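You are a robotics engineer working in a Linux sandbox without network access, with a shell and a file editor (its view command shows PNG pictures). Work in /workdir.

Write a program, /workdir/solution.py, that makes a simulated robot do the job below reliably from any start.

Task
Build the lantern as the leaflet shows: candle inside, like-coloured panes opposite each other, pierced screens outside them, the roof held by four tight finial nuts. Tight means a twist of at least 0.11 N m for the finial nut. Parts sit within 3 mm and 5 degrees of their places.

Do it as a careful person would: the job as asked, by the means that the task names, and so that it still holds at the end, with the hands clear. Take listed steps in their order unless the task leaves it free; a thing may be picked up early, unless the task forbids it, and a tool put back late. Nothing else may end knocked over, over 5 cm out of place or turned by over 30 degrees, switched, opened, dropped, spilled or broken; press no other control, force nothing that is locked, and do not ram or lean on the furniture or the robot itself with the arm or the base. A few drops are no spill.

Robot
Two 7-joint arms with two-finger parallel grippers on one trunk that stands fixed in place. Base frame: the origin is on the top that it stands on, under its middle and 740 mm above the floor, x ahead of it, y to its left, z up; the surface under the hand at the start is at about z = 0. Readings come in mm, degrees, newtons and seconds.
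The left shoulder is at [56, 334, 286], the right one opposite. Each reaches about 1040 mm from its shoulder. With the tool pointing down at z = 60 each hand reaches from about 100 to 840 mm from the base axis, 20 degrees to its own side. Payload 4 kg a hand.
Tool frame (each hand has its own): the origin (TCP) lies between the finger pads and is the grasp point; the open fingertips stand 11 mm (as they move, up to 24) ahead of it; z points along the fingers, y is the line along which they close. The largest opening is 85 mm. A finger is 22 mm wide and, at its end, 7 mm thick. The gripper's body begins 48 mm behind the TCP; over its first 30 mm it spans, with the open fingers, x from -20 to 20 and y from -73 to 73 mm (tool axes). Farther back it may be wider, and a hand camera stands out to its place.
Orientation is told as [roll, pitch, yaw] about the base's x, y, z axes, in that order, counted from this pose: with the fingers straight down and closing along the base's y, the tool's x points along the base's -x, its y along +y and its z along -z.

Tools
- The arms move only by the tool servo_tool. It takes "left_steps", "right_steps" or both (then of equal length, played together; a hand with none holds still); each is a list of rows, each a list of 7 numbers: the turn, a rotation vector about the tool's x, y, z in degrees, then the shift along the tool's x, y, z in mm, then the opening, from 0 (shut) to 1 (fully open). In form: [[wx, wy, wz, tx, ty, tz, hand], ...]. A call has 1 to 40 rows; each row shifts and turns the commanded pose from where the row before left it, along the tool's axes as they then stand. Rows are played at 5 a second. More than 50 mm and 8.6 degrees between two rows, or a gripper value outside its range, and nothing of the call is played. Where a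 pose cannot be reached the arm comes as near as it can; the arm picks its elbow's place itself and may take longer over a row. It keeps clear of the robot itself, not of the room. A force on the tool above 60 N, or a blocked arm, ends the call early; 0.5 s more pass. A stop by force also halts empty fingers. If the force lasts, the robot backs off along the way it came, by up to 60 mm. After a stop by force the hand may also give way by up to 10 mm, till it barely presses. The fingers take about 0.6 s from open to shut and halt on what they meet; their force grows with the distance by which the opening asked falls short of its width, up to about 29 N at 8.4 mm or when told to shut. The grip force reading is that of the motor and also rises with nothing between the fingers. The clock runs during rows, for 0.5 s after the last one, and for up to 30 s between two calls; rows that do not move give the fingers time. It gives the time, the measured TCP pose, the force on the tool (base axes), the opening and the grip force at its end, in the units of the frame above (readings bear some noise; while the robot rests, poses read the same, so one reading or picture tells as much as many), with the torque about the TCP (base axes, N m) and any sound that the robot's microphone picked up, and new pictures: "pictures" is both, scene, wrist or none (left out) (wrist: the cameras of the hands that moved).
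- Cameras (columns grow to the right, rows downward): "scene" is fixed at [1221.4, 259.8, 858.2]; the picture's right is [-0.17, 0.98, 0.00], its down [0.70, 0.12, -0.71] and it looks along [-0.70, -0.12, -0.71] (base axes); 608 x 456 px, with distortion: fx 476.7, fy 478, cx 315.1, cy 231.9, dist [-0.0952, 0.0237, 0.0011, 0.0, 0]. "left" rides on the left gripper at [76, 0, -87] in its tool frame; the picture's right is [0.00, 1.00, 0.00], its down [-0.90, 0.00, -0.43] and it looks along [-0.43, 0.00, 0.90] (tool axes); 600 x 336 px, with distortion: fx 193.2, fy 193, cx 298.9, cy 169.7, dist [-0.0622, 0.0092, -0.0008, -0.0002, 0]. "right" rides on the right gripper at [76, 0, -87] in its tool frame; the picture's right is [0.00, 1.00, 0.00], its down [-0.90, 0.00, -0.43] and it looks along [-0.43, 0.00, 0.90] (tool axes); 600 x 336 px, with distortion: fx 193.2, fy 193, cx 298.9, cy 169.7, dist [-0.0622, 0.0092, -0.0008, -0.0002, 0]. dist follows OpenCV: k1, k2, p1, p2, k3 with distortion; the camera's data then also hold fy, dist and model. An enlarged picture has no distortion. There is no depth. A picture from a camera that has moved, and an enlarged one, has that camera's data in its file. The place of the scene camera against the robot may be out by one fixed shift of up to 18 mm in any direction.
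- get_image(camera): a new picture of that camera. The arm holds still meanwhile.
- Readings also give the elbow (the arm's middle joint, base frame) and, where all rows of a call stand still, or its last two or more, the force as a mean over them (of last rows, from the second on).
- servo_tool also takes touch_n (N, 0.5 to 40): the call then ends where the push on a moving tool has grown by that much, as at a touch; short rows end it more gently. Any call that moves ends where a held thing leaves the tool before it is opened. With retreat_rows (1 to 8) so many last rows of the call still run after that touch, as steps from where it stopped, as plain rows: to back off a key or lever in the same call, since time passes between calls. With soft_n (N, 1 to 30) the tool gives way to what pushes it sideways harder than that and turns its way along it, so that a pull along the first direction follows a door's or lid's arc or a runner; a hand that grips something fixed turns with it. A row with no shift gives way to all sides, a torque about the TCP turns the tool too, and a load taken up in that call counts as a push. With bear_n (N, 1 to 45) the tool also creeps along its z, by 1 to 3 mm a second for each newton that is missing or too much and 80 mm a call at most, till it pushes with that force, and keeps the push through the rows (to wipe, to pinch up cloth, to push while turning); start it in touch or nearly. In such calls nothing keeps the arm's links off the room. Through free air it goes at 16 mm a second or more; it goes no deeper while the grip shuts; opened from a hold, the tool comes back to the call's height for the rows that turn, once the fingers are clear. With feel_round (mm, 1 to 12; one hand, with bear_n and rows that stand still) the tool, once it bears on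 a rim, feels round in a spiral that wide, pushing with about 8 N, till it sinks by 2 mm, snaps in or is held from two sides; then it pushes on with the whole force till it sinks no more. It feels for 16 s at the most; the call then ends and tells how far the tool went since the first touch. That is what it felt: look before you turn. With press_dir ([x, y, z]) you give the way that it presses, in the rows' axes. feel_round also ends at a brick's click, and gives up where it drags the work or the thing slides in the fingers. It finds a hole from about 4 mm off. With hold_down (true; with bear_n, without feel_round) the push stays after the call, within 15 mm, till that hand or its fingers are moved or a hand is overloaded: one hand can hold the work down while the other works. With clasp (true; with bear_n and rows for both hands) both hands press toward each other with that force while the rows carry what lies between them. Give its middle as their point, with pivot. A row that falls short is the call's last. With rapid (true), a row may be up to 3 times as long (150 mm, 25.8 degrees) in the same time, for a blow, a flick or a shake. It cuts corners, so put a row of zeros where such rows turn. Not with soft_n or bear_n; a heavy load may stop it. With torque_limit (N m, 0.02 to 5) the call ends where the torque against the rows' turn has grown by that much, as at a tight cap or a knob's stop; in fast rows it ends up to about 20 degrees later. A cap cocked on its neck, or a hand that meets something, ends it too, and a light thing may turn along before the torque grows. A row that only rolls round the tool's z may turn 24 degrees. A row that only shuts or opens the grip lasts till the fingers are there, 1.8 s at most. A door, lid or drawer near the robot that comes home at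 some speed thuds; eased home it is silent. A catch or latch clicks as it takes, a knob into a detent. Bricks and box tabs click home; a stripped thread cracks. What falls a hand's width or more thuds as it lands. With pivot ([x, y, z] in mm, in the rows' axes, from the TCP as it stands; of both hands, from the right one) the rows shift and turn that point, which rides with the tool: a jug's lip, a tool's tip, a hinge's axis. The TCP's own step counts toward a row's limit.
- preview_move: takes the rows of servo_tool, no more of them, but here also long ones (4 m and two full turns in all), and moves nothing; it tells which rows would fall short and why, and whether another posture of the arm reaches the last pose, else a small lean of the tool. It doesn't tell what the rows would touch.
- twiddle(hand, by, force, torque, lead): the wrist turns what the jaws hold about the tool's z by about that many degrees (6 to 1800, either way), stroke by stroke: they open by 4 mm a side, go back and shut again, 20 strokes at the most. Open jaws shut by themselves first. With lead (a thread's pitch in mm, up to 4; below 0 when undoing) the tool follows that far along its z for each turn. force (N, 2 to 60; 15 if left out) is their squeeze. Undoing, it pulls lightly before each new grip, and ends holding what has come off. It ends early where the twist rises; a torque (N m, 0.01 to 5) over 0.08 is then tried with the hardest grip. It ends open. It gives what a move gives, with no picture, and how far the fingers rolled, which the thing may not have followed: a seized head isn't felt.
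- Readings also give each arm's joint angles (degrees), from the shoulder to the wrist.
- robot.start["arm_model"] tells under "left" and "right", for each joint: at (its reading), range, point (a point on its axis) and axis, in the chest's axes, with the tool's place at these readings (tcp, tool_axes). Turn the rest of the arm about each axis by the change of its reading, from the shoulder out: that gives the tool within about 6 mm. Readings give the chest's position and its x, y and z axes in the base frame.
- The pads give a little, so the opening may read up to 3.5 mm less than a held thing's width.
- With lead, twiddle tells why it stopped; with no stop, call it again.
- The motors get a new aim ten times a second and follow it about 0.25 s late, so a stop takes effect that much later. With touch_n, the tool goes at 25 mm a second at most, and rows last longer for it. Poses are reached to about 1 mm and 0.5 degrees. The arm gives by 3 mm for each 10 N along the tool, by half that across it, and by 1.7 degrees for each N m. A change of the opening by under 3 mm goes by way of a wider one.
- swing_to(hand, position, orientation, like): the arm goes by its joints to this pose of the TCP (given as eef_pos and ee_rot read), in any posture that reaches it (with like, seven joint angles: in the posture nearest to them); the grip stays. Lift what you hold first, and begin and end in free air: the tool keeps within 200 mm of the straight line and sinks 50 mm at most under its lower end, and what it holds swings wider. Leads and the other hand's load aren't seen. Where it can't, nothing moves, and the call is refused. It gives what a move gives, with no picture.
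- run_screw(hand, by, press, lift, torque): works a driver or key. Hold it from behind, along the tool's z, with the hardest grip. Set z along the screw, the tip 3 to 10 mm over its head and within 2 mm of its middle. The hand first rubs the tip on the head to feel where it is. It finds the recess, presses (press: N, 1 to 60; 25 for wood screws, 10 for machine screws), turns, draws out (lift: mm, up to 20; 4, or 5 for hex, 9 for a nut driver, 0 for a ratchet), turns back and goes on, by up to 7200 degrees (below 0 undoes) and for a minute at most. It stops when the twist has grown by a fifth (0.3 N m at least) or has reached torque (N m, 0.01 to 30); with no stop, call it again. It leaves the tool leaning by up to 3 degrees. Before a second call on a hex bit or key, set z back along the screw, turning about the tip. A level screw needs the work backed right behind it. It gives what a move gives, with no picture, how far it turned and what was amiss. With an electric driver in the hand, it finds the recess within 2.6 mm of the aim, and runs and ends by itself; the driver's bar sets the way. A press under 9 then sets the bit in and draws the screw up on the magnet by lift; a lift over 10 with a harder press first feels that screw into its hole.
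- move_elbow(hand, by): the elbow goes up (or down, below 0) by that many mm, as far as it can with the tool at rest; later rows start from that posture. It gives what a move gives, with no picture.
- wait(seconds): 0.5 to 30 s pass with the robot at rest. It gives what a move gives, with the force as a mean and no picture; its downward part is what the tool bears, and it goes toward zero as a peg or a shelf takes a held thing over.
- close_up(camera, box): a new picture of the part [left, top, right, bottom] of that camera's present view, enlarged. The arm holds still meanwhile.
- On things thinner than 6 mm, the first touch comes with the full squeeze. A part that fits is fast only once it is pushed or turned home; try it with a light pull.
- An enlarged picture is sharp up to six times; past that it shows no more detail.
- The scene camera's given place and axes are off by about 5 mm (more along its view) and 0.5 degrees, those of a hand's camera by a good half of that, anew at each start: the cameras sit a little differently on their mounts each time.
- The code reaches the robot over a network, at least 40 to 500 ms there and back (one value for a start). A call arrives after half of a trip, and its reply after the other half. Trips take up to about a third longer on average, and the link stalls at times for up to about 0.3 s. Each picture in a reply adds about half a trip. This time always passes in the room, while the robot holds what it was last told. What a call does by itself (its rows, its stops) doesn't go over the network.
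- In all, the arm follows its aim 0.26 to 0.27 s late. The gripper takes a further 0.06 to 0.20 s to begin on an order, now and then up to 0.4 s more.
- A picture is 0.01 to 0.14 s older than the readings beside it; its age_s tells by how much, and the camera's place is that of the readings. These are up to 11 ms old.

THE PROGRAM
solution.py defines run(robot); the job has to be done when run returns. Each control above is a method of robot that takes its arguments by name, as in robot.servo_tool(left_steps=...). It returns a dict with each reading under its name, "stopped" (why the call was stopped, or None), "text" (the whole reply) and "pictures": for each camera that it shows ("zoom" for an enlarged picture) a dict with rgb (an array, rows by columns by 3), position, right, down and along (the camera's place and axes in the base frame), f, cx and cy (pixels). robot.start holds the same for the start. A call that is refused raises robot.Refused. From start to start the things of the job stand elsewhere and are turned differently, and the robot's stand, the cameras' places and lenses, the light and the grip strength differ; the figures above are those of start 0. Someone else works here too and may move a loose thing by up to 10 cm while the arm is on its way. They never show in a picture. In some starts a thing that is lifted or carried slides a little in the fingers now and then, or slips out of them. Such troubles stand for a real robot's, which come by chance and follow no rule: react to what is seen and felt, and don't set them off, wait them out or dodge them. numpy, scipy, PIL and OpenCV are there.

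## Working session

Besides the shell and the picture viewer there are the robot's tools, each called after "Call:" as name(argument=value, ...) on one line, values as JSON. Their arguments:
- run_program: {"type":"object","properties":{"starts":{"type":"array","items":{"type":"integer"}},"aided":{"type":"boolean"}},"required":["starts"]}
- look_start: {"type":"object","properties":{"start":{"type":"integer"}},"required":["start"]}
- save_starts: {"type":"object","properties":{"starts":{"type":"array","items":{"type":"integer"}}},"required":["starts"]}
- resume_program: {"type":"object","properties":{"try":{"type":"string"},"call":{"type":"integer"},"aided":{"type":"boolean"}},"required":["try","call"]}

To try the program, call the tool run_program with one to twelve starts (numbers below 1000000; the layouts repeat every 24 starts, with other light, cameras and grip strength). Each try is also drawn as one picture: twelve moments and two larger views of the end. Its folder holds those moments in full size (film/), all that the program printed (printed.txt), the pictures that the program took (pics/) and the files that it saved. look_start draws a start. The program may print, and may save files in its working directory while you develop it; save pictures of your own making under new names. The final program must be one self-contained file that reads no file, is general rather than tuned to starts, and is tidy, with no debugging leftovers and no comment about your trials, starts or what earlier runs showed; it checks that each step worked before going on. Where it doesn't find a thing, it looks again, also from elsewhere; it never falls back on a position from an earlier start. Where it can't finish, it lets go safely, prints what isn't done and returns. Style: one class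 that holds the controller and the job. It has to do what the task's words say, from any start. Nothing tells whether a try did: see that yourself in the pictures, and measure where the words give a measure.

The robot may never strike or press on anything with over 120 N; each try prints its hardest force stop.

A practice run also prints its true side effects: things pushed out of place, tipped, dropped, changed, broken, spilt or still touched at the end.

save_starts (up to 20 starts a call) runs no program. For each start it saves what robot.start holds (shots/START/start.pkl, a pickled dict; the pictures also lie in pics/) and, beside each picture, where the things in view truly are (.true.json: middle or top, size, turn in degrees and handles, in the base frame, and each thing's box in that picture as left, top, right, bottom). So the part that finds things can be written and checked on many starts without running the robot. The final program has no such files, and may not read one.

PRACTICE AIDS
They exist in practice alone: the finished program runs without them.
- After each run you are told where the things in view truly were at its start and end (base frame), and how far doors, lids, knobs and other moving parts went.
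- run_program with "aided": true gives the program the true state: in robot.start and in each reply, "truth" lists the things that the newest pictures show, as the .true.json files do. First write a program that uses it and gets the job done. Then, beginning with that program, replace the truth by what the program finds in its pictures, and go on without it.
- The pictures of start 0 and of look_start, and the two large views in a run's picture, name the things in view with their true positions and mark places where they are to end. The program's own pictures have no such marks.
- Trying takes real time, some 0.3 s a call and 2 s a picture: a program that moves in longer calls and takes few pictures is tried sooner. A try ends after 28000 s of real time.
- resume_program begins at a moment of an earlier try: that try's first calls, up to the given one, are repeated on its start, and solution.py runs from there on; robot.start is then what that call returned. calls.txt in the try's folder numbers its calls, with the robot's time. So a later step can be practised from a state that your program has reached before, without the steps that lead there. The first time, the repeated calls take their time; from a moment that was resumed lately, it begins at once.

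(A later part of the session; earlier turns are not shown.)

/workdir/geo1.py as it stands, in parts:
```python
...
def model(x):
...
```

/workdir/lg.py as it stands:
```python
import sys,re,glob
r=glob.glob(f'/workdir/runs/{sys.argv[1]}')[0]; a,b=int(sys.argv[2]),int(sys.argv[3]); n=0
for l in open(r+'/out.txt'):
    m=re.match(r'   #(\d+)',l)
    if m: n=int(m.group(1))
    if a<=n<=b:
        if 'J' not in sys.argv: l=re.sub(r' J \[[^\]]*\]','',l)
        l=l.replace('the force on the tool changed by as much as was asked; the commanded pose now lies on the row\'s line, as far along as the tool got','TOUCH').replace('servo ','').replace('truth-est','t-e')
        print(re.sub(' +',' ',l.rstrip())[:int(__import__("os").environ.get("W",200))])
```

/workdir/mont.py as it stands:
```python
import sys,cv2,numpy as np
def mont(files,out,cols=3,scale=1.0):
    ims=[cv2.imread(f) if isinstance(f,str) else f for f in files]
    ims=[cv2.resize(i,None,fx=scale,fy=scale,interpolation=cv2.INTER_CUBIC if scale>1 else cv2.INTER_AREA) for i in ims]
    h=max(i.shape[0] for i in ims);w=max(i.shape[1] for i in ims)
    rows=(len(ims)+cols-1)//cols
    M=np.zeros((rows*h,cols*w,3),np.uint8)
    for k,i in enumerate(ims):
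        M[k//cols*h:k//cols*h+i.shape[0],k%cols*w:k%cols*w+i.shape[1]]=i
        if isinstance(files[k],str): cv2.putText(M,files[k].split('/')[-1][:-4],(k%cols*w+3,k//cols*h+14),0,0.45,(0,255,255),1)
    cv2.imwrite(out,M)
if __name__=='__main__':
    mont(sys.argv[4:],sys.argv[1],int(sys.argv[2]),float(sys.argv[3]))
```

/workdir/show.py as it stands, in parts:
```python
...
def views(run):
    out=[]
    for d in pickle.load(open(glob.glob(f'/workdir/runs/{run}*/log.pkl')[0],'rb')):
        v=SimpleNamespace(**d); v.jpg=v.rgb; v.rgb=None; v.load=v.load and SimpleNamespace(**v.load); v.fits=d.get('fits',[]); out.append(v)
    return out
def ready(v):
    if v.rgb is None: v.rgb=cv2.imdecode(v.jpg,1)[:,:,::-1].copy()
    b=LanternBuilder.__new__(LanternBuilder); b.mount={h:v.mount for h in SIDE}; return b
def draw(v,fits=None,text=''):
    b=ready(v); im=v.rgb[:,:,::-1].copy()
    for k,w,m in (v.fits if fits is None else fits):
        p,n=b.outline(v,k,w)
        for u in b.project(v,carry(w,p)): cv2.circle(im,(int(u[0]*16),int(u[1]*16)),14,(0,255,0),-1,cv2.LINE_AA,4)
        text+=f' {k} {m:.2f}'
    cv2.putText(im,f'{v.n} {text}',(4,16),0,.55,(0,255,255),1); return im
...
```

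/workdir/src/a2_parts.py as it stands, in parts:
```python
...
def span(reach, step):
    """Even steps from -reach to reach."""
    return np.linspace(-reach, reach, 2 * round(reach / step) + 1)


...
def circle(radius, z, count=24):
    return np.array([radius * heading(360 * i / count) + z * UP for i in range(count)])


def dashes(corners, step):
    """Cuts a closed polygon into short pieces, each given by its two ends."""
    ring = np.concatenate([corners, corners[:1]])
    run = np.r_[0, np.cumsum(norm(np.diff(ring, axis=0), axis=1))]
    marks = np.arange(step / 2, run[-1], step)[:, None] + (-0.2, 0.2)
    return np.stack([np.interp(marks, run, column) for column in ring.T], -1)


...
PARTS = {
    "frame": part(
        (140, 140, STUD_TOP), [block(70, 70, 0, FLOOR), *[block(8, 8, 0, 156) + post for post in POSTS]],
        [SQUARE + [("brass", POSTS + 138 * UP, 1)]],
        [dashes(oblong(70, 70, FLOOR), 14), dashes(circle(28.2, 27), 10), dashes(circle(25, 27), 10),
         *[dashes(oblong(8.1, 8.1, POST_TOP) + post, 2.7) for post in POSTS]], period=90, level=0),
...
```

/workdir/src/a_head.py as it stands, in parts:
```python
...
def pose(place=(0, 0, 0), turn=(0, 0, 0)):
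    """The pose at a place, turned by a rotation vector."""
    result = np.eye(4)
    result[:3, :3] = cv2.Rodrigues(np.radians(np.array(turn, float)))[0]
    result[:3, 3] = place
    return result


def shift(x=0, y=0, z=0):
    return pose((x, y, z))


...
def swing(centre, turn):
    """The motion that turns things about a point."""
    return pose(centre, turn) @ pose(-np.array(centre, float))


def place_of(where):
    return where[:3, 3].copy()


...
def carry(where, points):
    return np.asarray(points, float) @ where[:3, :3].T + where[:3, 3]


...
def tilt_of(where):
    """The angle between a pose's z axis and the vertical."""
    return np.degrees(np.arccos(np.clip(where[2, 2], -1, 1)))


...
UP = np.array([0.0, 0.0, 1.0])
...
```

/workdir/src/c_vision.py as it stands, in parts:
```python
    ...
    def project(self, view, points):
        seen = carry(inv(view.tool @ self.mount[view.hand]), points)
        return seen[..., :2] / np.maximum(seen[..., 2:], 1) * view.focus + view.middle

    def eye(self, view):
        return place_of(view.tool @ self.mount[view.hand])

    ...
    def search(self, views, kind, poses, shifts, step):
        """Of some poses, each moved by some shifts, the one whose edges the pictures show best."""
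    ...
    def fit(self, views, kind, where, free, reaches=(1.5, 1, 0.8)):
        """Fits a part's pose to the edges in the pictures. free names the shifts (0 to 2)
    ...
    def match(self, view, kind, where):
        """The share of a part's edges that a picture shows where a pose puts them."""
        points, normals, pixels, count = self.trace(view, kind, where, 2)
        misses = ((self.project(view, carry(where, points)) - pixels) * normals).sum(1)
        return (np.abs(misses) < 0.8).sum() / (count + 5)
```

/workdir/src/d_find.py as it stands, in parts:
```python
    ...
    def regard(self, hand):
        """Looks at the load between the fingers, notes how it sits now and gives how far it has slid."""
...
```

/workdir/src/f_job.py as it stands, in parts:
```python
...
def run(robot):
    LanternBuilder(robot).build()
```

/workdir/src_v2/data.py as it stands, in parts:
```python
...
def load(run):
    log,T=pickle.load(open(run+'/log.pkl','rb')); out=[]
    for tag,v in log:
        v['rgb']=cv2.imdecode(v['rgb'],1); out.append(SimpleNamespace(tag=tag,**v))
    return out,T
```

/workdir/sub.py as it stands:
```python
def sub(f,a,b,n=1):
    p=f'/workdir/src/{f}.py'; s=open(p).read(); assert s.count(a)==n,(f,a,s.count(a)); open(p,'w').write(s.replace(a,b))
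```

```bash
cd /workdir && W=200 python3 lg.py 022_start21 90 100; echo; W=200 python3 lg.py 022_start23 108 122;echo; W=200 python3 lg.py 022_start18 248 256; echo; for s in 5 6 9; do grep -B3 -A1 "regard candle" runs/022_start$s/out.txt | head -5 | tr -s ' ' | cut -c1-150; done
```

```text
 #90 195s r [184.6, -146.2, 171.9] [0.2, 0.3, -49.3] o 26.6 F [-0.5, 1.2, 0.4]
 match #91 orange pane 0.77 [ 184.1 -146.3 8. ] y-49.4 t0.0
 confirm orange pane True [-0.1 -0. 0. ]
 orange pane t-e [-0.3 0.3 0. ] yaw 0.3 tilt 0 0.0
 #92 196s r [183.9, -146.3, 164.0] [0.2, 0.3, -49.4] o 26.6 F [0.1, 0.7, -0.5]
 #93 200s r [183.4, -146.3, 112.1] [0.2, 0.3, -49.4] o 26.6 F [-0.1, -0.8, 0.2]
 #94 202s r [183.5, -146.3, 112.1] [0.0, 0.0, -49.4] o 3.1 F [-0.3, -0.6, 0.8]
 #95 203s r [183.6, -146.4, 132.5] [0.1, 0.0, -49.4] o 3.1 F [0.5, 0.0, 0.0]
 #96 205s r [204.8, -136.8, 302.5] [0.2, 0.2, -70.6] o 0.0 F [-0.3, 0.1, 0.3] stopped in row 7 (right hand): the held thing left the tool; the commanded pose is now the measured one
orange pane 2: the orange pane slipped out of the fingers
 #97 207s l [439.4, 401.5, 374.8] [0.2, 0.2, 179.9] o 58.3 F [-0.3, 0.3, 1.0]
 #98 211s r [339.8, -370.2, 376.5] [0.1, 0.1, 179.9] o 0.0 F [0.0, -0.3, 0.4]
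STEP set_sheet ['orange pane', 180] # 98 cpu 19
 #99 214s r [140.6, -209.8, 208.7] [0.1, -0.1, -123.9] o 84.9 F [-1.2, 1.2, -0.2]
 match #100 orange pane 0.26 [ 190.5 -152.4 8. ] y-49.0 t0.0
 inspect right orange pane False [ 184.3 -146.3 8. ] y-49.3 t0.0
 orange pane t-e [-34.3 -13.7 -47. ] yaw 0.3 tilt 70 0.0
STEP sweep ['right'] # 100 cpu 19

 #108 235s r [282.5, -36.6, 172.7] [0.0, -0.1, -40.9] o 25.9 F [-0.2, 0.1, 0.3]
 match #109 purple pane 0.91 [283. -36.3 8. ] y-40.7 t0.0
 confirm purple pane True [-0. 0.1 0. ]
 purple pane t-e [0.1 0.5 0. ] yaw 0.6 tilt 0 0.0
 #110 236s r [282.4, -36.9, 164.9] [-0.1, -0.1, -40.4] o 25.9 F [-0.1, -0.2, 0.4]
 #111 240s r [282.0, -36.4, 112.1] [-0.1, -0.1, -40.4] o 25.9 F [0.4, 0.0, 0.0]
 #112 241s r [282.1, -36.3, 112.3] [0.0, -0.1, -40.4] o 3.3 F [-0.6, -0.1, 0.8]
 #113 243s r [281.9, -36.3, 132.2] [0.0, -0.1, -40.4] o 3.3 F [0.5, 1.1, -0.5]
 #114 245s r [304.9, -33.1, 303.3] [0.6, -0.3, -55.7] o 0.0 F [3.0, -0.9, -2.5] stopped in row 7 (right hand): the held thing left the tool; the commanded pose is now the measured one
purple pane 1: the purple pane slipped out of the fingers
 #115 246s l [438.7, 399.7, 375.9] [0.1, -0.3, -180.0] o 58.0 F [-0.5, -0.8, 1.1]
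 #116 251s r [341.4, -369.2, 374.0] [-0.4, -0.3, -179.9] o 0.0 F [-0.6, -0.3, 0.1]
STEP set_sheet ['purple pane', 90] # 116 cpu 22
 #117 254s r [235.5, -96.4, 207.4] [-0.1, -0.1, -127.1] o 85.1 F [0.2, 0.6, 0.2]
 match #118 purple pane 0.82 [280. -38.9 8. ] y-40.6 t0.0
 inspect right purple pane True [280. -38.9 8. ] y-40.6 t0.0
 purple pane t-e [1. 1.9 0. ] yaw 0.6 tilt 2 0.0
 choose purple pane ('take tw59 lean0 hold', '[ 0. 0. 105.] y180.0 t180.0', False) 0.0s
 #119 258s r [278.6, -38.4, 172.0] [-0.1, 0.1, -40.4] o 26.4 F [-0.8, -0.5, -0.5]
 match #120 purple pane 0.70 [279.8 -39.5 8. ] y-40.6 t0.0
 confirm purple pane True [-0.1 -0.4 0. ]
 purple pane t-e [1.1 2.3 0. ] yaw 0.6 tilt 2 0.0
 #121 260s r [278.4, -40.0, 164.2] [-0.1, 0.1, -40.4] o 26.4 F [0.4, 0.0, -0.2]
 #122 263s r [279.2, -38.2, 113.1] [-0.1, 0.1, -40.4] o 26.4 F [1.2, 0.1, -0.2]

 #248 635s l [572.1, -20.0, 24.3] [-0.1, -0.2, 134.9] o 34.8 F [0.7, 0.0, -0.7]
 #249 637s l [572.2, -20.0, 24.5] [-0.1, -0.2, 134.9] o 21.6 F [0.1, -0.2, 0.1]
 match #250 nut 0.54 [571.5 -19.7 0. ] y135.0 t0.0
 confirm nut True [-1. 0.6 0. ]
 nut t-e [ 1.5 -0.3 0. ] yaw -7.0 tilt 0 0.0
 #251 640s l [574.5, -21.9, 53.5] [-0.3, 0.3, 134.9] o 0.0 F [1.2, 0.3, 10.6]
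 HELD nut t-e [-1.2 0.6 29. ] yaw 0.0 tilt 0 0.6
 match #252 nut 0.00 [574.3 -21.5 32. ] y135.0 t0.6
 regard nut slid 0.0
 AFTER nut t-e [-1.2 0.6 29. ] yaw 0.0 tilt 0 0.6
 #253 642s l [576.0, -22.5, 96.2] [-0.2, 1.4, 135.9] o 0.0 F [1.7, -1.0, 6.7] stopped in row 3 (left hand): the held thing left the tool; the commanded pose is now the measured one
nut 1: the nut slipped out of the fingers
 #254 647s l [438.6, 398.6, 373.4] [-0.6, -1.1, 179.7] o 0.0 F [-0.5, 0.3, -1.1]
 #255 649s r [340.2, -369.7, 375.8] [-0.1, 0.2, -179.9] o 0.0 F [0.3, -0.2, 0.8]
STEP set_nut [] # 255 cpu 34
 #256 653s l [422.2, -32.8, 294.5] [0.3, -0.9, 135.1] o 85.5 F [-0.2, 0.2, -1.1]

 #56 112s servo l [561.7, 417.7, 83.0] [0.0, 0.0, 119.8] o 43.5 F [0.6, 0.7, -0.7] J [-23 43 -22 90 20 50 54] 
 HELD candle truth-est [1.3 0.6 0.3] yaw 7.0 tilt 0 0.0
 match #57 candle 0.52 [569.7 407.6 39.8] y66.1 t32.5
 regard candle slid 17.7
 AFTER candle truth-est [11.8 0.6 6. ] yaw 2.5 tilt 0 32.2
 #55 107s servo l [744.1, 373.8, 45.7] [0.0, 0.1, -139.2] o 43.9 F [-0.2, -1.3, -0.5] J [ -6 67 -7 41 7 72 -40] 
 HELD candle truth-est [-0. 0.3 -0.3] yaw -1.5 tilt 90 90.0
 match #56 candle 0.32 [720.6 351.3 37.7] y86.1 t102.1
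 regard candle slid 12.1
 AFTER candle truth-est [ 12.6 0.3 -12.2] yaw -1.0 tilt 90 102.1
 #55 109s servo l [726.5, 379.2, 45.4] [0.1, 0.1, -133.8] o 43.3 F [1.0, 0.1, -0.7] J [ 5 65 28 49 -26 70 -30] 
 HELD candle truth-est [-0.5 0.3 -0. ] yaw -0.3 tilt 90 90.0
 match #56 candle 0.56 [704.5 354. 38. ] y91.2 t110.8
 regard candle slid 15.1
 AFTER candle truth-est [ 16.9 0.3 -19.2] yaw 0.7 tilt 90 110.8
```

```bash
cd /workdir && sed -i "s#glob.glob(f'/workdir/runs/{run}\*/log.pkl')\[0\]#sorted(glob.glob(f'/workdir/runs/{run}*/log.pkl'),key=len)[0]#" show.py && cat > /tmp/c0.py <<'E'
import sys,glob,os; sys.argv=['x']; sys.path.insert(0,'/workdir')
from show import *
D=[]
for r in sorted(glob.glob('/workdir/runs/02*')):
    r=os.path.basename(r)
    if not os.path.exists(f'/workdir/runs/{r}/log.pkl'): continue
    for v in views(r):
        if hasattr(v,'regard') and v.regard[0] in ('candle','nut','roof') and v.load: v.run=r; D.append(v)
pickle.dump([vars(v)|{'load':v.load and vars(v.load)} for v in D],open('/tmp/R.pkl','wb'))
C=[v for v in D if v.regard[0]=='candle']; print(len(D),len(C))
bad=[v for v in C if v.fits and norm(place_of(v.fits[0][1]-v.regard[1]))>3]
mont([draw(v,None,v.run[4:]) for v in bad[:12]],'/workdir/pics/m.png',3,.9)
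E
python3 /tmp/c0.py
```

```text
234 52
```

View /workdir/pics/m.png

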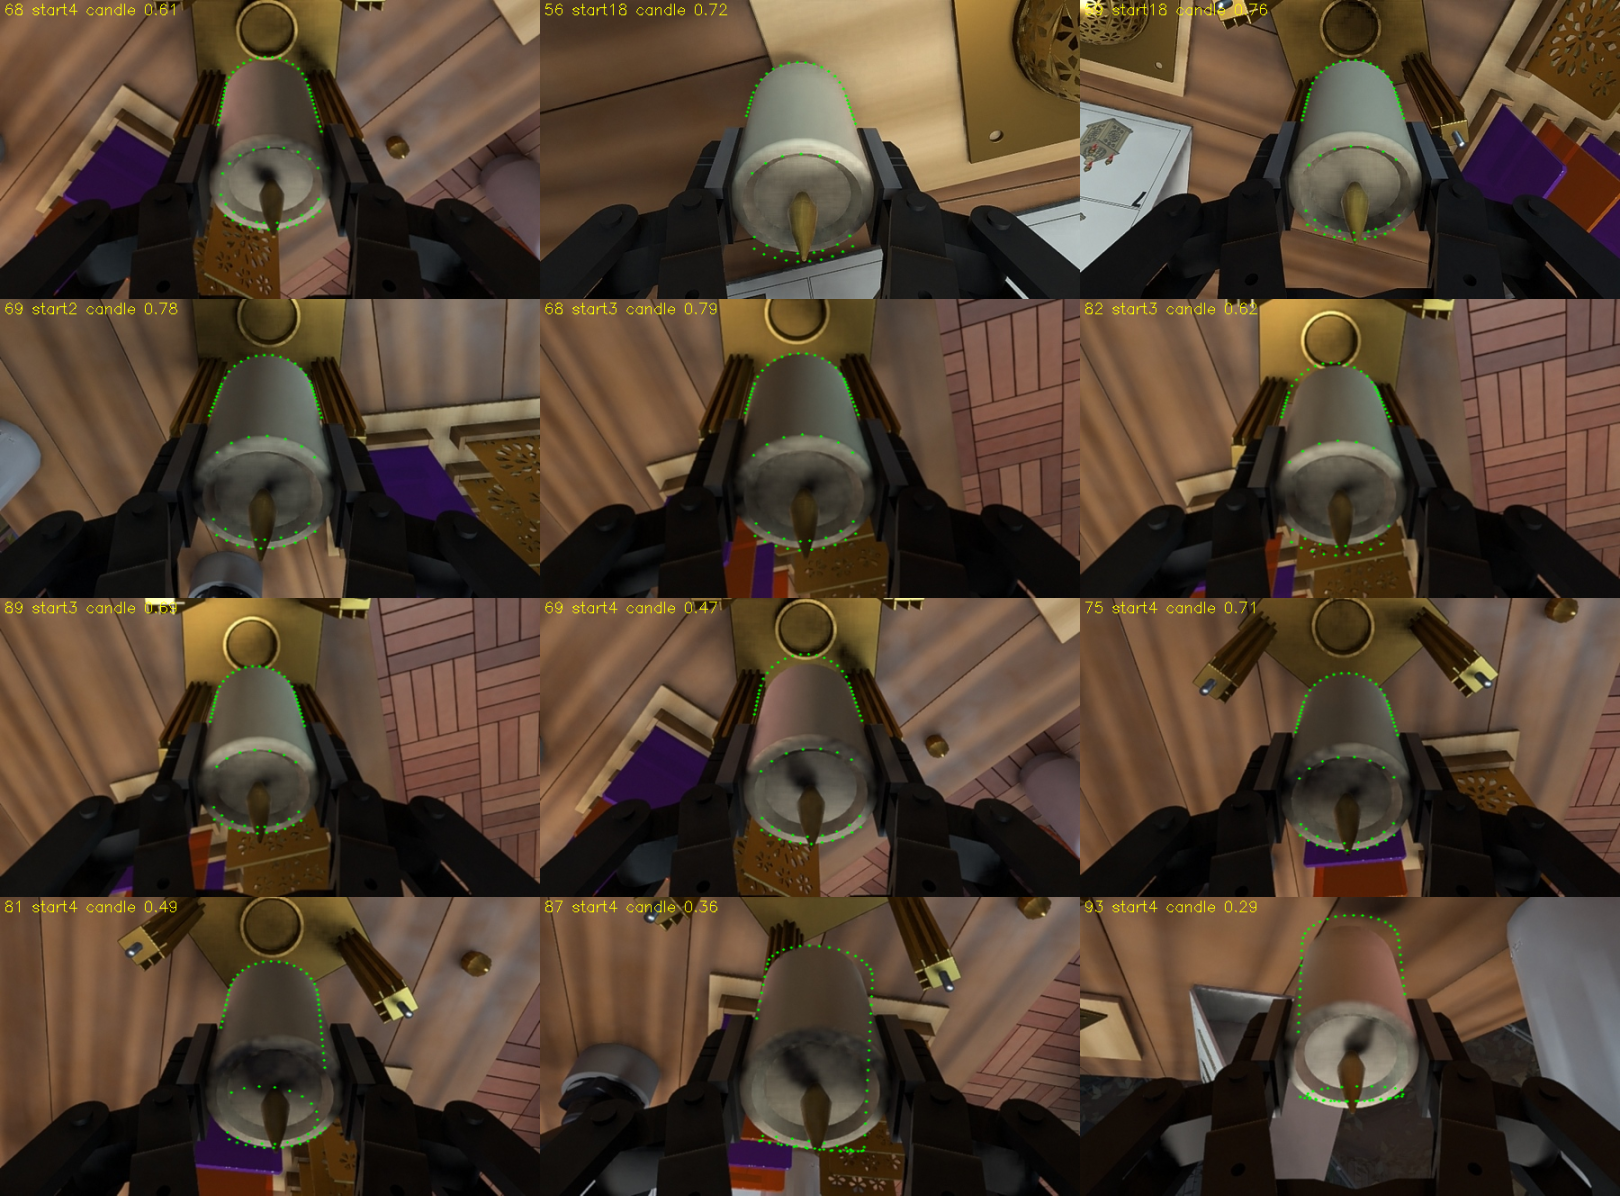

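```bash
cd /workdir && for s in 7 8; do echo 019 $s; grep -E "HELD candle|lower" runs/019_start$s/out.txt | head -4 | tr -s ' '; grep -A14 "STEP pass_candle" runs/019_start$s/out.txt | grep '#' | sed 's/ J \[[^]]*\]//' | tr -s ' ' | cut -c1-150; done; cat > /tmp/c1.py <<'E'
import sys; sys.argv=['x']; sys.path.insert(0,'/workdir')
from show import *
D=[SimpleNamespace(**d) for d in pickle.load(open('/tmp/R.pkl','rb'))]
for v in D:
    if v.regard[0]!='candle': continue
    t=[t for t in v.truth if 'candle' in t['name']]
    if not t: continue
    t=t[0]; T=v.tool
    print(v.run,v.n,v.hand[0],'in tool',((np.array(t['centre'])-place_of(T))@T[:3,:3]).round(1),'tilt',t['tilt'],'tooltilt',round(180-tilt_of(T),1), {k:t[k] for k in t if k not in('name','centre','tilt','size','yaw','box')} if v.n==56 else '')
E
python3 /tmp/c1.py | cut -c1-170
```

```text
019 7
 HELD candle truth-est [-0.3 0.2 3.2] yaw 6.1 tilt 0 0.1
 lower 3.7
 HELD candle truth-est [ 0.1 -0.6 3.1] yaw 6.1 tilt 0 0.1
 lower 3.6
STEP pass_candle [] # 49 cpu 16
 #50 110s servo l [678.3, 431.6, 91.6] [0.2, 0.2, -129.7] o 70.5 F [0.1, 0.2, 0.2] 
 match #51 candle 0.71 [668.2 419.8 22.5] y167.1 t90.0
 #52 112s servo l [679.2, 432.9, 83.5] [0.2, 0.2, -129.7] o 70.5 F [-0.5, 0.7, 0.8] 
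 #53 116s servo l [679.5, 433.7, 31.1] [0.0, 0.0, -129.4] o 70.5 F [0.6, 0.0, -0.1] 
 #54 118s servo l [679.5, 433.7, 31.3] [0.0, 0.0, -129.4] o 43.4 F [0.4, 0.2, 0.5] 
 #55 120s servo l [679.7, 433.7, 61.8] [0.0, 0.0, -129.4] o 43.4 F [-0.3, 0.3, -1.4] 
 #56 126s servo l [430.4, 13.6, 308.7] [0.3, 44.9, 90.2] o 43.4 F [0.8, -0.4, -1.0] 
 #57 130s servo r [430.6, -71.7, 379.4] [0.2, -45.2, 89.7] o 70.3 F [0.5, -0.7, -0.2] 
 #58 135s servo r [430.1, -27.9, 336.3] [0.2, -45.2, 89.7] o 70.2 F [0.4, 0.2, 0.7] 
 #59 136s servo r [430.3, -28.2, 336.5] [0.2, -45.2, 89.7] o 43.6 F [-0.6, 0.4, 0.1] 
 #60 138s servo l [430.3, 13.5, 309.1] [-0.1, 44.8, 90.0] o 75.1 F [0.1, -0.2, 0.1] 
019 8
 HELD candle truth-est [ 2.1 -0.3 2.3] yaw 6.7 tilt 4 0.3
 lower 9.1
 HELD candle truth-est [ 2.5 -0.1 2.1] yaw 6.7 tilt 4 0.1
 lower 8.5
STEP pass_candle [] # 49 cpu 17
 #50 100s servo l [702.9, 428.1, 94.3] [0.1, 0.0, -135.0] o 70.7 F [0.6, 0.2, 0.7] 
 match #51 candle 0.71 [690. 415.1 24.1] y161.1 t90.0
 #52 102s servo l [702.7, 427.2, 84.2] [0.0, 0.0, -135.5] o 70.7 F [-0.6, 0.3, -0.1] 
 #53 105s servo l [702.3, 427.9, 31.7] [0.1, 0.0, -135.5] o 70.7 F [0.4, 0.3, 0.8] 
 #54 107s servo l [702.4, 427.9, 32.0] [0.1, 0.0, -135.1] o 43.3 F [0.7, -0.6, -0.2] 
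 #55 109s servo l [703.4, 427.3, 62.7] [0.1, 0.0, -135.1] o 43.3 F [-0.6, -0.6, 0.6] 
 #56 115s servo l [428.5, 11.7, 308.5] [0.3, 44.8, 90.5] o 43.3 F [0.5, -0.5, -0.4] 
 #57 119s servo r [428.8, -72.5, 379.4] [0.4, -45.4, 90.3] o 69.9 F [-0.4, 0.4, 0.5] 
 #58 123s servo r [428.9, -29.0, 335.9] [0.4, -45.3, 90.4] o 69.9 F [-0.1, -0.4, -0.1] 
 #59 125s servo r [428.9, -29.2, 336.0] [0.4, -45.4, 90.3] o 43.7 F [0.7, 0.2, 0.5] 
 #60 127s servo l [428.6, 11.7, 308.4] [0.3, 44.8, 90.5] o 75.1 F [-0.4, 0.0, -0.1] 
STEP pass_candle [] # 89 cpu 22
STEP set_candle [] # 89 cpu 22
 #90 205s servo l [264.5, 14.2, 295.6] [-0.2, 0.0, 123.0] o 85.2 F [-0.3, -0.1, 0.4] 
 #92 208s servo l [390.7, 146.9, 297.7] [-0.3, -0.1, 151.1] o 85.2 F [0.4, 0.5, 0.5] 
 match #91 candle 0.50 [382. -29.9 22.2] y49.3 t90.0
 match #93 candle 0.74 [382. -29.9 22.2] y49.3 t90.0
STEP pass_candle [] # 93 cpu 24
020_start12 55 l in tool [-0.5  0.4  9.8] tilt 0 tooltilt 0.3 
020_start12 58 l in tool [ 0.4  0.3 10. ] tilt 0 tooltilt 0.0 
020_start14 56 l in tool [ 1.4  0.3 12. ] tilt 0 tooltilt 0.1 {'foot_top_z': [19.0, 105.0]}
020_start14 59 l in tool [ 0.9 -0.  11.7] tilt 0 tooltilt 0.0 
020_start4 56 l in tool [21.5  0.2  2. ] tilt 90 tooltilt 0.3 {'foot_top_z': [16.0, 66.0]}
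020_start4 68 r in tool [-2.1 -0.2 22.7] tilt 4 tooltilt 0.2 
020_start8 56 l in tool [22.7 -0.2  2.5] tilt 90 tooltilt 0.1 {'foot_top_z': [18.0, 68.0]}
020_start8 68 r in tool [ 0.2  0.3 13.7] tilt 0 tooltilt 0.2 
022_start14 57 l in tool [ 1.2  0.2 11.6] tilt 0 tooltilt 0.1 
022_start14 60 l in tool [ 1.9  0.  12.4] tilt 0 tooltilt 0.0 
022_start18 56 l in tool [ 2.1 -0.1 11.5] tilt 0 tooltilt 0.1 {'foot_top_z': [28.0, 114.0]}
022_start18 59 l in tool [ 2.9 -0.5 11. ] tilt 1 tooltilt 1.1 
022_start2 57 l in tool [22.1 -0.4  3.5] tilt 90 tooltilt 0.0 
022_start2 60 l in tool [22.4  0.1  2.9] tilt 47 tooltilt 43.0 
022_start2 69 r in tool [ 0.4 -0.1 14.3] tilt 0 tooltilt 0.2 
022_start2 76 r in tool [ 0.6 -0.  14.4] tilt 4 tooltilt 5.1 
022_start20 57 l in tool [ 0.   0.3 10.3] tilt 0 tooltilt 6.1 
022_start20 60 l in tool [ 0.   0.2 10.9] tilt 0 tooltilt 6.0 
022_start21 57 l in tool [ 1.4 -0.  11.1] tilt 0 tooltilt 0.1 
022_start21 60 l in tool [ 0.6  0.4 13. ] tilt 0 tooltilt 0.3 
022_start23 56 l in tool [ 2.   0.6 10.6] tilt 0 tooltilt 0.1 {'foot_top_z': [20.0, 106.0]}
022_start23 59 l in tool [ 1.4 -0.2 10.9] tilt 0 tooltilt 0.4 
022_start3 56 l in tool [22.1  0.   3. ] tilt 90 tooltilt 0.1 {'foot_top_z': [10.0, 72.0]}
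022_start3 59 l in tool [22.4 -0.5  3.2] tilt 47 tooltilt 43.7 
022_start3 68 r in tool [ 0.2  0.2 13.4] tilt 1 tooltilt 0.1 
022_start3 75 r in tool [ 0.3  0.1 13.9] tilt 6 tooltilt 6.0 
022_start3 82 r in tool [-0.   0.1 13.1] tilt 5 tooltilt 5.3 
022_start3 89 r in tool [ 0.4  0.4 13.2] tilt 6 tooltilt 6.0 
022_start4 57 l in tool [22.4  0.1  3.9] tilt 90 tooltilt 0.1 
022_start4 60 l in tool [22.1  0.2  4. ] tilt 47 tooltilt 43.8 
022_start4 69 r in tool [ 0.9  0.2 13.3] tilt 1 tooltilt 0.2 
022_start4 75 r in tool [ 0.5 -0.1 13.1] tilt 2 tooltilt 1.8 
022_start4 81 r in tool [ 0.6  0.4 13.5] tilt 1 tooltilt 1.1 
022_start4 87 r in tool [ 1.   0.1 13.6] tilt 14 tooltilt 13.4 
022_start4 93 r in tool [ 2.2 -0.  19.2] tilt 36 tooltilt 37.8 
022_start5 57 l in tool [ 1.6  0.6 13. ] tilt 0 tooltilt 0.0 
022_start5 75 l in tool [22.7 -0.1  3.7] tilt 90 tooltilt 0.1 
022_start5 78 l in tool [22.5  0.2  3.4] tilt 47 tooltilt 43.0 
022_start5 87 r in tool [-0.1  0.5 13.9] tilt 1 tooltilt 0.1 
022_start5 94 r in tool [-0.4 -0.4 14. ] tilt 3 tooltilt 2.7 
022_start6 56 l in tool [22.1  0.3  4.7] tilt 90 tooltilt 0.1 {'foot_top_z': [16.0, 66.0]}
022_start6 73 l in tool [22.9  0.5  2.8] tilt 90 tooltilt 0.2 
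022_start6 76 l in tool [23.6  0.   3.2] tilt 45 tooltilt 44.8 
022_start6 85 r in tool [ 1.4 -0.3 14.6] tilt 2 tooltilt 0.2 
022_start7 56 l in tool [22.6  0.1  2.9] tilt 90 tooltilt 0.1 {'foot_top_z': [16.0, 67.0]}
022_start7 59 l in tool [22.4  0.   3. ] tilt 47 tooltilt 43.1 
022_start7 68 r in tool [ 0.3  0.1 14. ] tilt 1 tooltilt 0.2 
022_start7 75 r in tool [-0.  -0.2 12.9] tilt 5 tooltilt 5.7 
022_start9 56 l in tool [23.5  0.3  3.4] tilt 90 tooltilt 0.1 {'foot_top_z': [11.0, 73.0]}
022_start9 73 l in tool [22.9 -0.5  4.3] tilt 90 tooltilt 0.1 
022_start9 76 l in tool [22.7  0.1  3.7] tilt 47 tooltilt 43.0 
022_start9 85 r in tool [ 0.9  0.  13.1] tilt 1 tooltilt 0.2 
```

```bash
cd /workdir && cat > /tmp/c2.py <<'E'
import sys; sys.argv=['x']; sys.path.insert(0,'/workdir')
from show import *
D=[SimpleNamespace(**d) for d in pickle.load(open('/tmp/R.pkl','rb'))]
for v in D: v.load=v.load and SimpleNamespace(**v.load)
C=[]
for v in D:
    t=[t for t in v.truth if 'candle' in t['name']]
    if v.regard[0]!='candle' or not t: continue
    t=t[0]; T=v.tool; E=v.regard[1]
    # true axis: in the tool's x-z plane, with the true tilt, nearest to the expected one
    c=[T[:3,0]*np.cos(a)+T[:3,2]*np.sin(a) for a in np.radians(np.arange(0,360,.25))]
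    ref=T[:3,0] if t['tilt']>40 and v.hand=='left' else -T[:3,2] if abs(t['tilt']-(180-tilt_of(T)))<2.5 else E[:3,2]
    a=min(c,key=lambda a:abs(np.degrees(np.arccos(a[2]))-t['tilt'])+0.4*np.degrees(np.arccos(np.clip(a@ref,-1,1))))
    W=np.eye(4); W[:3,2]=a; W[:3,1]=T[:3,1]; W[:3,0]=np.cross(T[:3,1],a); W[:3,3]=np.array(t['centre'])-43*a
    W[:3,3]-=T[:3,1]*((W[:3,3]-T[:3,3])@T[:3,1]); v.W=W; C.append(v)
if __name__=='__main__':
    ims=[]
    for v in [C[i] for i in (0,4,7,10,13,14,30,36)]:
        b=ready(v); im=v.rgb[:,:,::-1].copy()
        P=np.concatenate([circle(22,0,48),circle(22,65,48),circle(18,65,48),[(0,0,z) for z in (65,70,75,80,86)],[(0,s*4,73) for s in (-1,1)]])
        u=b.project(v,carry(v.W,P)); lo=u.min(0)-20; hi=u.max(0)+20; c=(lo+hi)/2; h=(hi-lo).max()/2; k=480/(2*h)
        im=cv2.warpAffine(im,np.array([[k,0,-k*(c[0]-h)],[0,k,-k*(c[1]-h)]]),(480,480),flags=cv2.INTER_CUBIC)
        for p in (u-c+h)*k: cv2.circle(im,(int(p[0]*16),int(p[1]*16)),20,(0,255,0),-1,cv2.LINE_AA,4)
        ims.append(im)
    mont(ims,'/workdir/pics/m.png',4,1)
E
python3 /tmp/c2.py
```

```text
(no output)
```

View /workdir/pics/m.png

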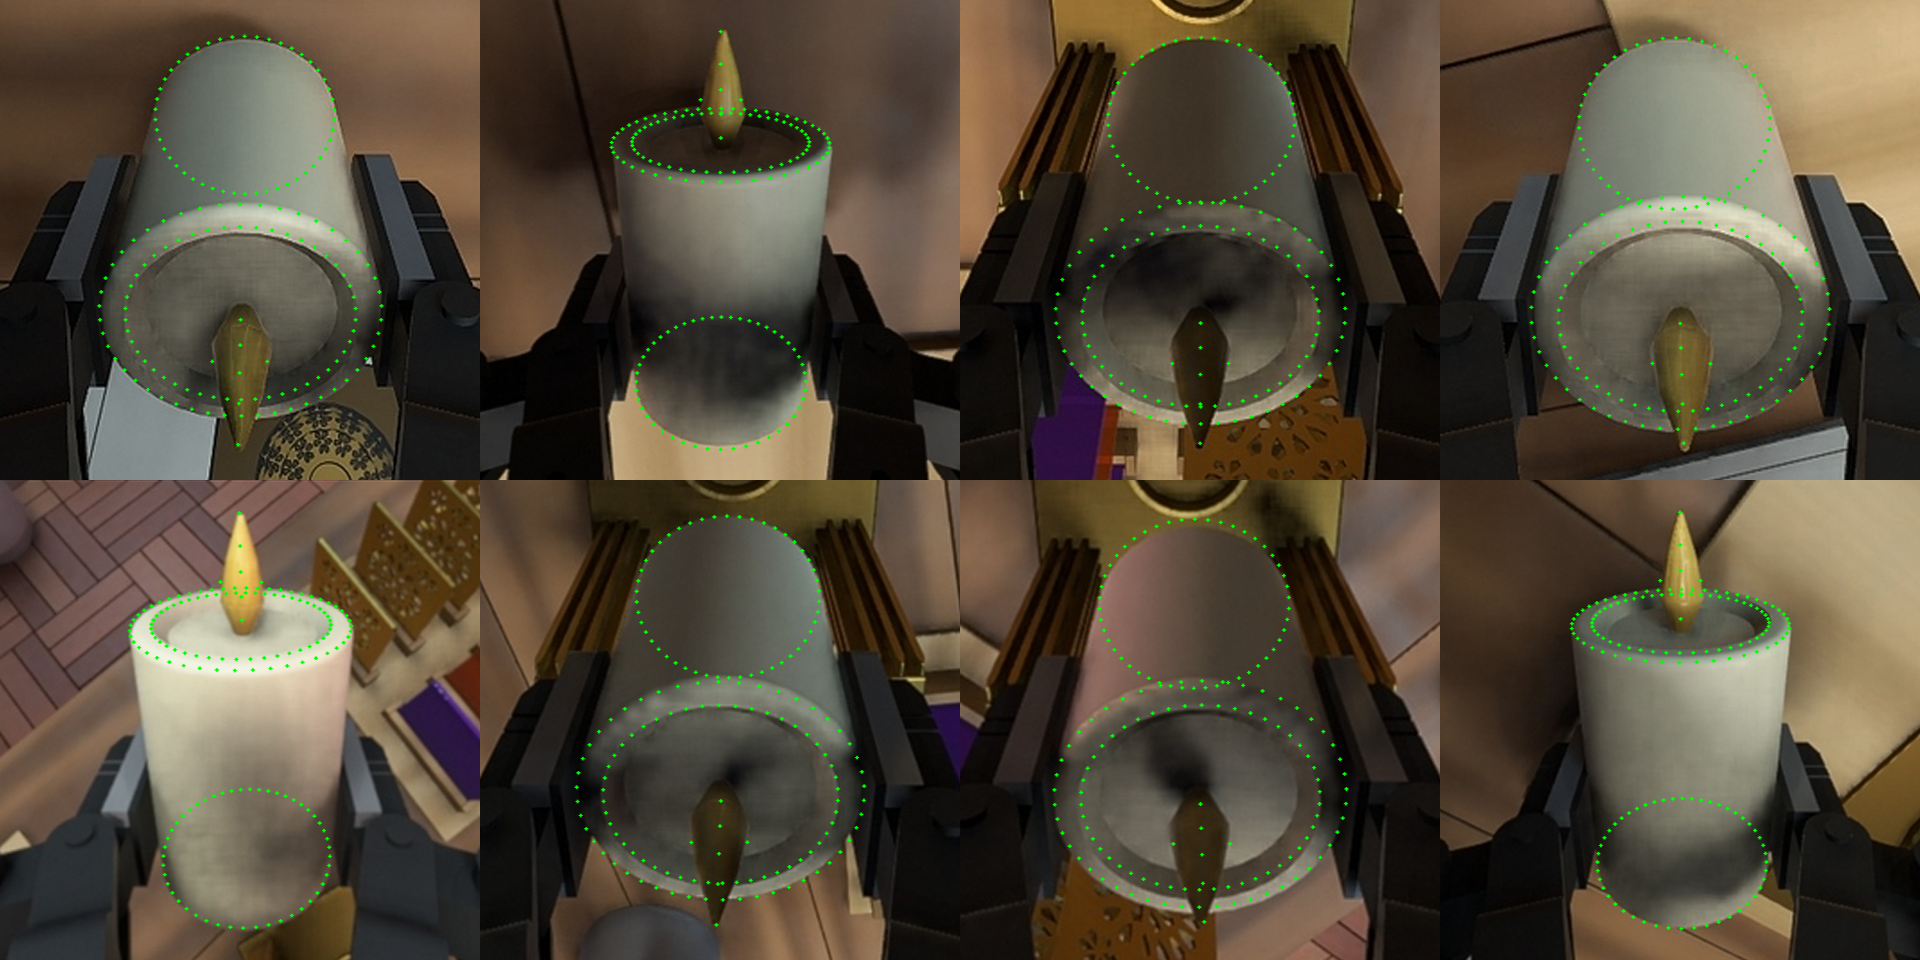

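```bash
cd /workdir && python3 - <<'E'
from sub import sub
sub('a2_parts','''def part(size, bulk, signs, edges=(), body=(), colour=None, tilts=(), period=15, level=8):
    """A kind of part. bulk fills it. signs tell it in a survey: lists of a colour, points at one
    height and a weight. The cameras fit the edges of its upward faces and the outline of a convex
    body. It can rest at these tilts, looks the same after a turn by its period, and is sought at its level."""
    return SimpleNamespace(size=np.array(size, float), bulk=np.concatenate(bulk), signs=signs,
                           edges=np.concatenate([np.zeros((0, 2, 3)), *edges]),
                           body=np.concatenate([np.zeros((0, 3)), *body]),
                           colour=colour, tilts=tilts, period=period, level=level)
''','''def turned(*rings):
    """Points on a round body, from rings that are each given by a radius and a height."""
    return np.concatenate([circle(*ring) for ring in rings])


def part(size, bulk, signs, edges=(), bodies=(), colour=None, tilts=(), period=15, level=8):
    """A kind of part. bulk fills it. signs tell it in a survey: lists of a colour, points at one
    height and a weight. The cameras fit the edges of its upward faces and the outlines of convex
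    bodies. It can rest at these tilts, looks the same after a turn by its period, and is sought at its level."""
    return SimpleNamespace(size=np.array(size, float), bulk=np.concatenate(bulk), signs=signs,
                           edges=np.concatenate([np.zeros((0, 2, 3)), *edges]), bodies=bodies,
                           colour=colour, tilts=tilts, period=period, level=level)
''')
sub('a2_parts','''        [dashes(circle(18, 65.5), 5)], [circle(22, 0), circle(22, 65)], tilts=(0, 90)),''','''        bodies=[turned((21.3, 0), (22, 1.5), (22, 63), (21, 65)),
                turned((1.3, 62.5), (3.2, 66), (3.7, 70), (2.6, 78), (0.3, 86))], tilts=(0, 90)),''')
sub('a2_parts','''body=[circle(*ring) for ring in ((8.5, 0), (11, 5.7), (11, 18), (0.7, 30))],
        colour''','''bodies=[turned((8.5, 0), (11, 5.7), (11, 18), (0.7, 30))], colour''')
sub('a2_parts','''body=[circle(*ring) for ring in ((2, 0), (2.7, 6), (2.7, 10.5), (1.9, 12.4), (0.2, 13.2))])''','''bodies=[turned((2, 0), (2.7, 6), (2.7, 10.5), (1.9, 12.4), (0.2, 13.2))])''')
sub('a2_parts','''(0, 0, 40), 55, [0, 1, 2, 3, 4, 5])''','''(0, 0, 40), 55, [0, 2, 4])''')
sub('c_vision','''        if len(model.body):
            corners = self.project(view, carry(where, model.body)).astype(np.float32)
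            hull = cv2.convexHull(corners, returnPoints=False).ravel()
            pieces = np.concatenate([pieces, dashes(model.body[hull], model.size[0] / 12)])
''','''        for body in model.bodies:
            corners = self.project(view, carry(where, body)).astype(np.float32)
            hull = cv2.convexHull(corners, returnPoints=False).ravel()
            pieces = np.concatenate([pieces, dashes(body[hull], np.ptp(body[:, 2]) / 16)])
''')
sub('c_vision','''    def fit(self, views, kind, where, free, reaches=(1.5, 1, 0.8)):
        """Fits a part's pose to the edges in the pictures. free names the shifts (0 to 2)
        and turns (3 to 5) that it may take, and those of the camera on its mount (6 to 11)."""
''','''    def fit(self, views, kind, where, free, reaches=(1.5, 1, 0.8), axes=np.eye(3)):
        """Fits a part's pose to the edges in the pictures. free names the shifts (0 to 2) and turns
        (3 to 5) that it may take in some axes, and those of the camera on its mount (6 to 11)."""
''')
sub('c_vision','''return pose(change[:3]) @ swing(centre, change[3:6]) @ where''','''return pose(axes @ change[:3]) @ swing(centre, axes @ change[3:6]) @ where''')
sub('d_find','''PARTS[kind].body if PARTS[kind].tilts''','''PARTS[kind].bodies[0] if PARTS[kind].tilts''')
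sub('d_find','''len(PARTS[kind].body) and''','''PARTS[kind].bodies and''')
E
cat > /tmp/c3.py <<'E'
import sys; sys.path.insert(0,'/tmp')
from c2 import *
import time
rng=np.random.default_rng(1); kind='candle'
def est(b,v,E,mode):
    tool=v.tool
    if mode==0: poses=[E]; shifts=-UP*np.arange(-3,32,1.)[:,None]
    if mode==1: poses=[swing(place_of(tool),a*tool[:3,1])@E for a in span(8,2)]; shifts=-UP*np.arange(-3,32,1.)[:,None]
    if mode==2: poses=[swing(place_of(tool),a*tool[:3,1])@E for a in span(8,2)]; shifts=(-UP*np.arange(-3,32,1.5)[:,None,None]+span(4.5,1.5)[:,None]*tool[:3,0]).reshape(-1,3)
    w=b.search([v],kind,poses,shifts,2)
    return b.fit([v],kind,w,[0,2,4],(3,2,1.5,1,.8),tool[:3,:3])
for mode in (0,1,2):
  for big in (0,1):
    R=[]; t=time.time()
    for v in C:
        b=ready(v); E=shift(z=big*rng.uniform(2,14))@pose(rng.normal(0,1,1)*v.tool[:3,0])@swing(place_of(v.tool),rng.normal(0,1+2*big)*v.tool[:3,1])@v.W
        w=est(b,v,E,mode); d=place_of(w-v.W)@v.tool[:3,:3]
        R.append((abs(d[0]),abs(d[2]),np.degrees(np.arccos(min(1,w[:3,2]@v.W[:3,2]))),b.match(v,kind,w)))
    R=np.array(R); print(mode,big,'med',np.median(R,0),'90%',np.percentile(R,90,0),'max',R.max(0),'minmatch',R[:,3].min().round(2),'bad',(R[:,:2].max(1)>3).sum(),len(R),round((time.time()-t)/len(R),2))
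E
python3 /tmp/c3.py
```

```text
0 0 med [1.01 2.54 0.9  0.78] 90% [1.61 3.48 1.4  0.85] max [7.6  4.55 6.47 0.89] minmatch 0.59 bad 17 52 0.08
0 1 med [1.   2.64 0.84 0.78] 90% [1.51 3.76 1.77 0.85] max [2.34 9.74 6.06 0.89] minmatch 0.42 bad 16 52 0.05
1 0 med [1.02 2.63 0.8  0.78] 90% [1.7  3.63 1.6  0.86] max [ 2.8  11.82 11.85  0.89] minmatch 0.39 bad 18 52 0.06
1 1 med [0.99 2.66 0.91 0.78] 90% [1.6  3.64 1.96 0.85] max [ 3.08 11.22  6.21  0.89] minmatch 0.36 bad 17 52 0.07
2 0 med [1.01 2.61 0.92 0.79] 90% [1.65 3.76 1.66 0.86] max [ 2.63 10.9  12.36  0.89] minmatch 0.43 bad 17 52 0.1
2 1 med [1.02 2.63 0.87 0.78] 90% [1.59 3.59 1.47 0.85] max [ 2.57 10.14  6.26  0.89] minmatch 0.44 bad 18 52 0.1
```

```bash
cd /workdir && ls && wc -l src/* && cat mk.py && cat src/a_head.py src/a2_parts.py src/b_motion.py
```

```text
__pycache__
base.py
chk.py
collect.py
ex.py
geo1.pkl
geo1.py
lg.py
mk.py
mont.py
mot.py
nutlog.py
pics
runs
shots
show.py
solution.py
src
src_v1
src_v2
start0
sub.py
tab.py
      0 src/__pycache__
    131 src/a2_parts.py
     95 src/a_head.py
    187 src/b_motion.py
    172 src/c_vision.py
     18 src/col.py
     27 src/col2.py
    158 src/d_find.py
     10 src/data.py
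      7 src/dev.py
    153 src/e_handle.py
    249 src/f_job.py
     75 src/trace.py
      4 src/x_nut.py
   1286 totalwc: src/__pycache__: Is a directory
```

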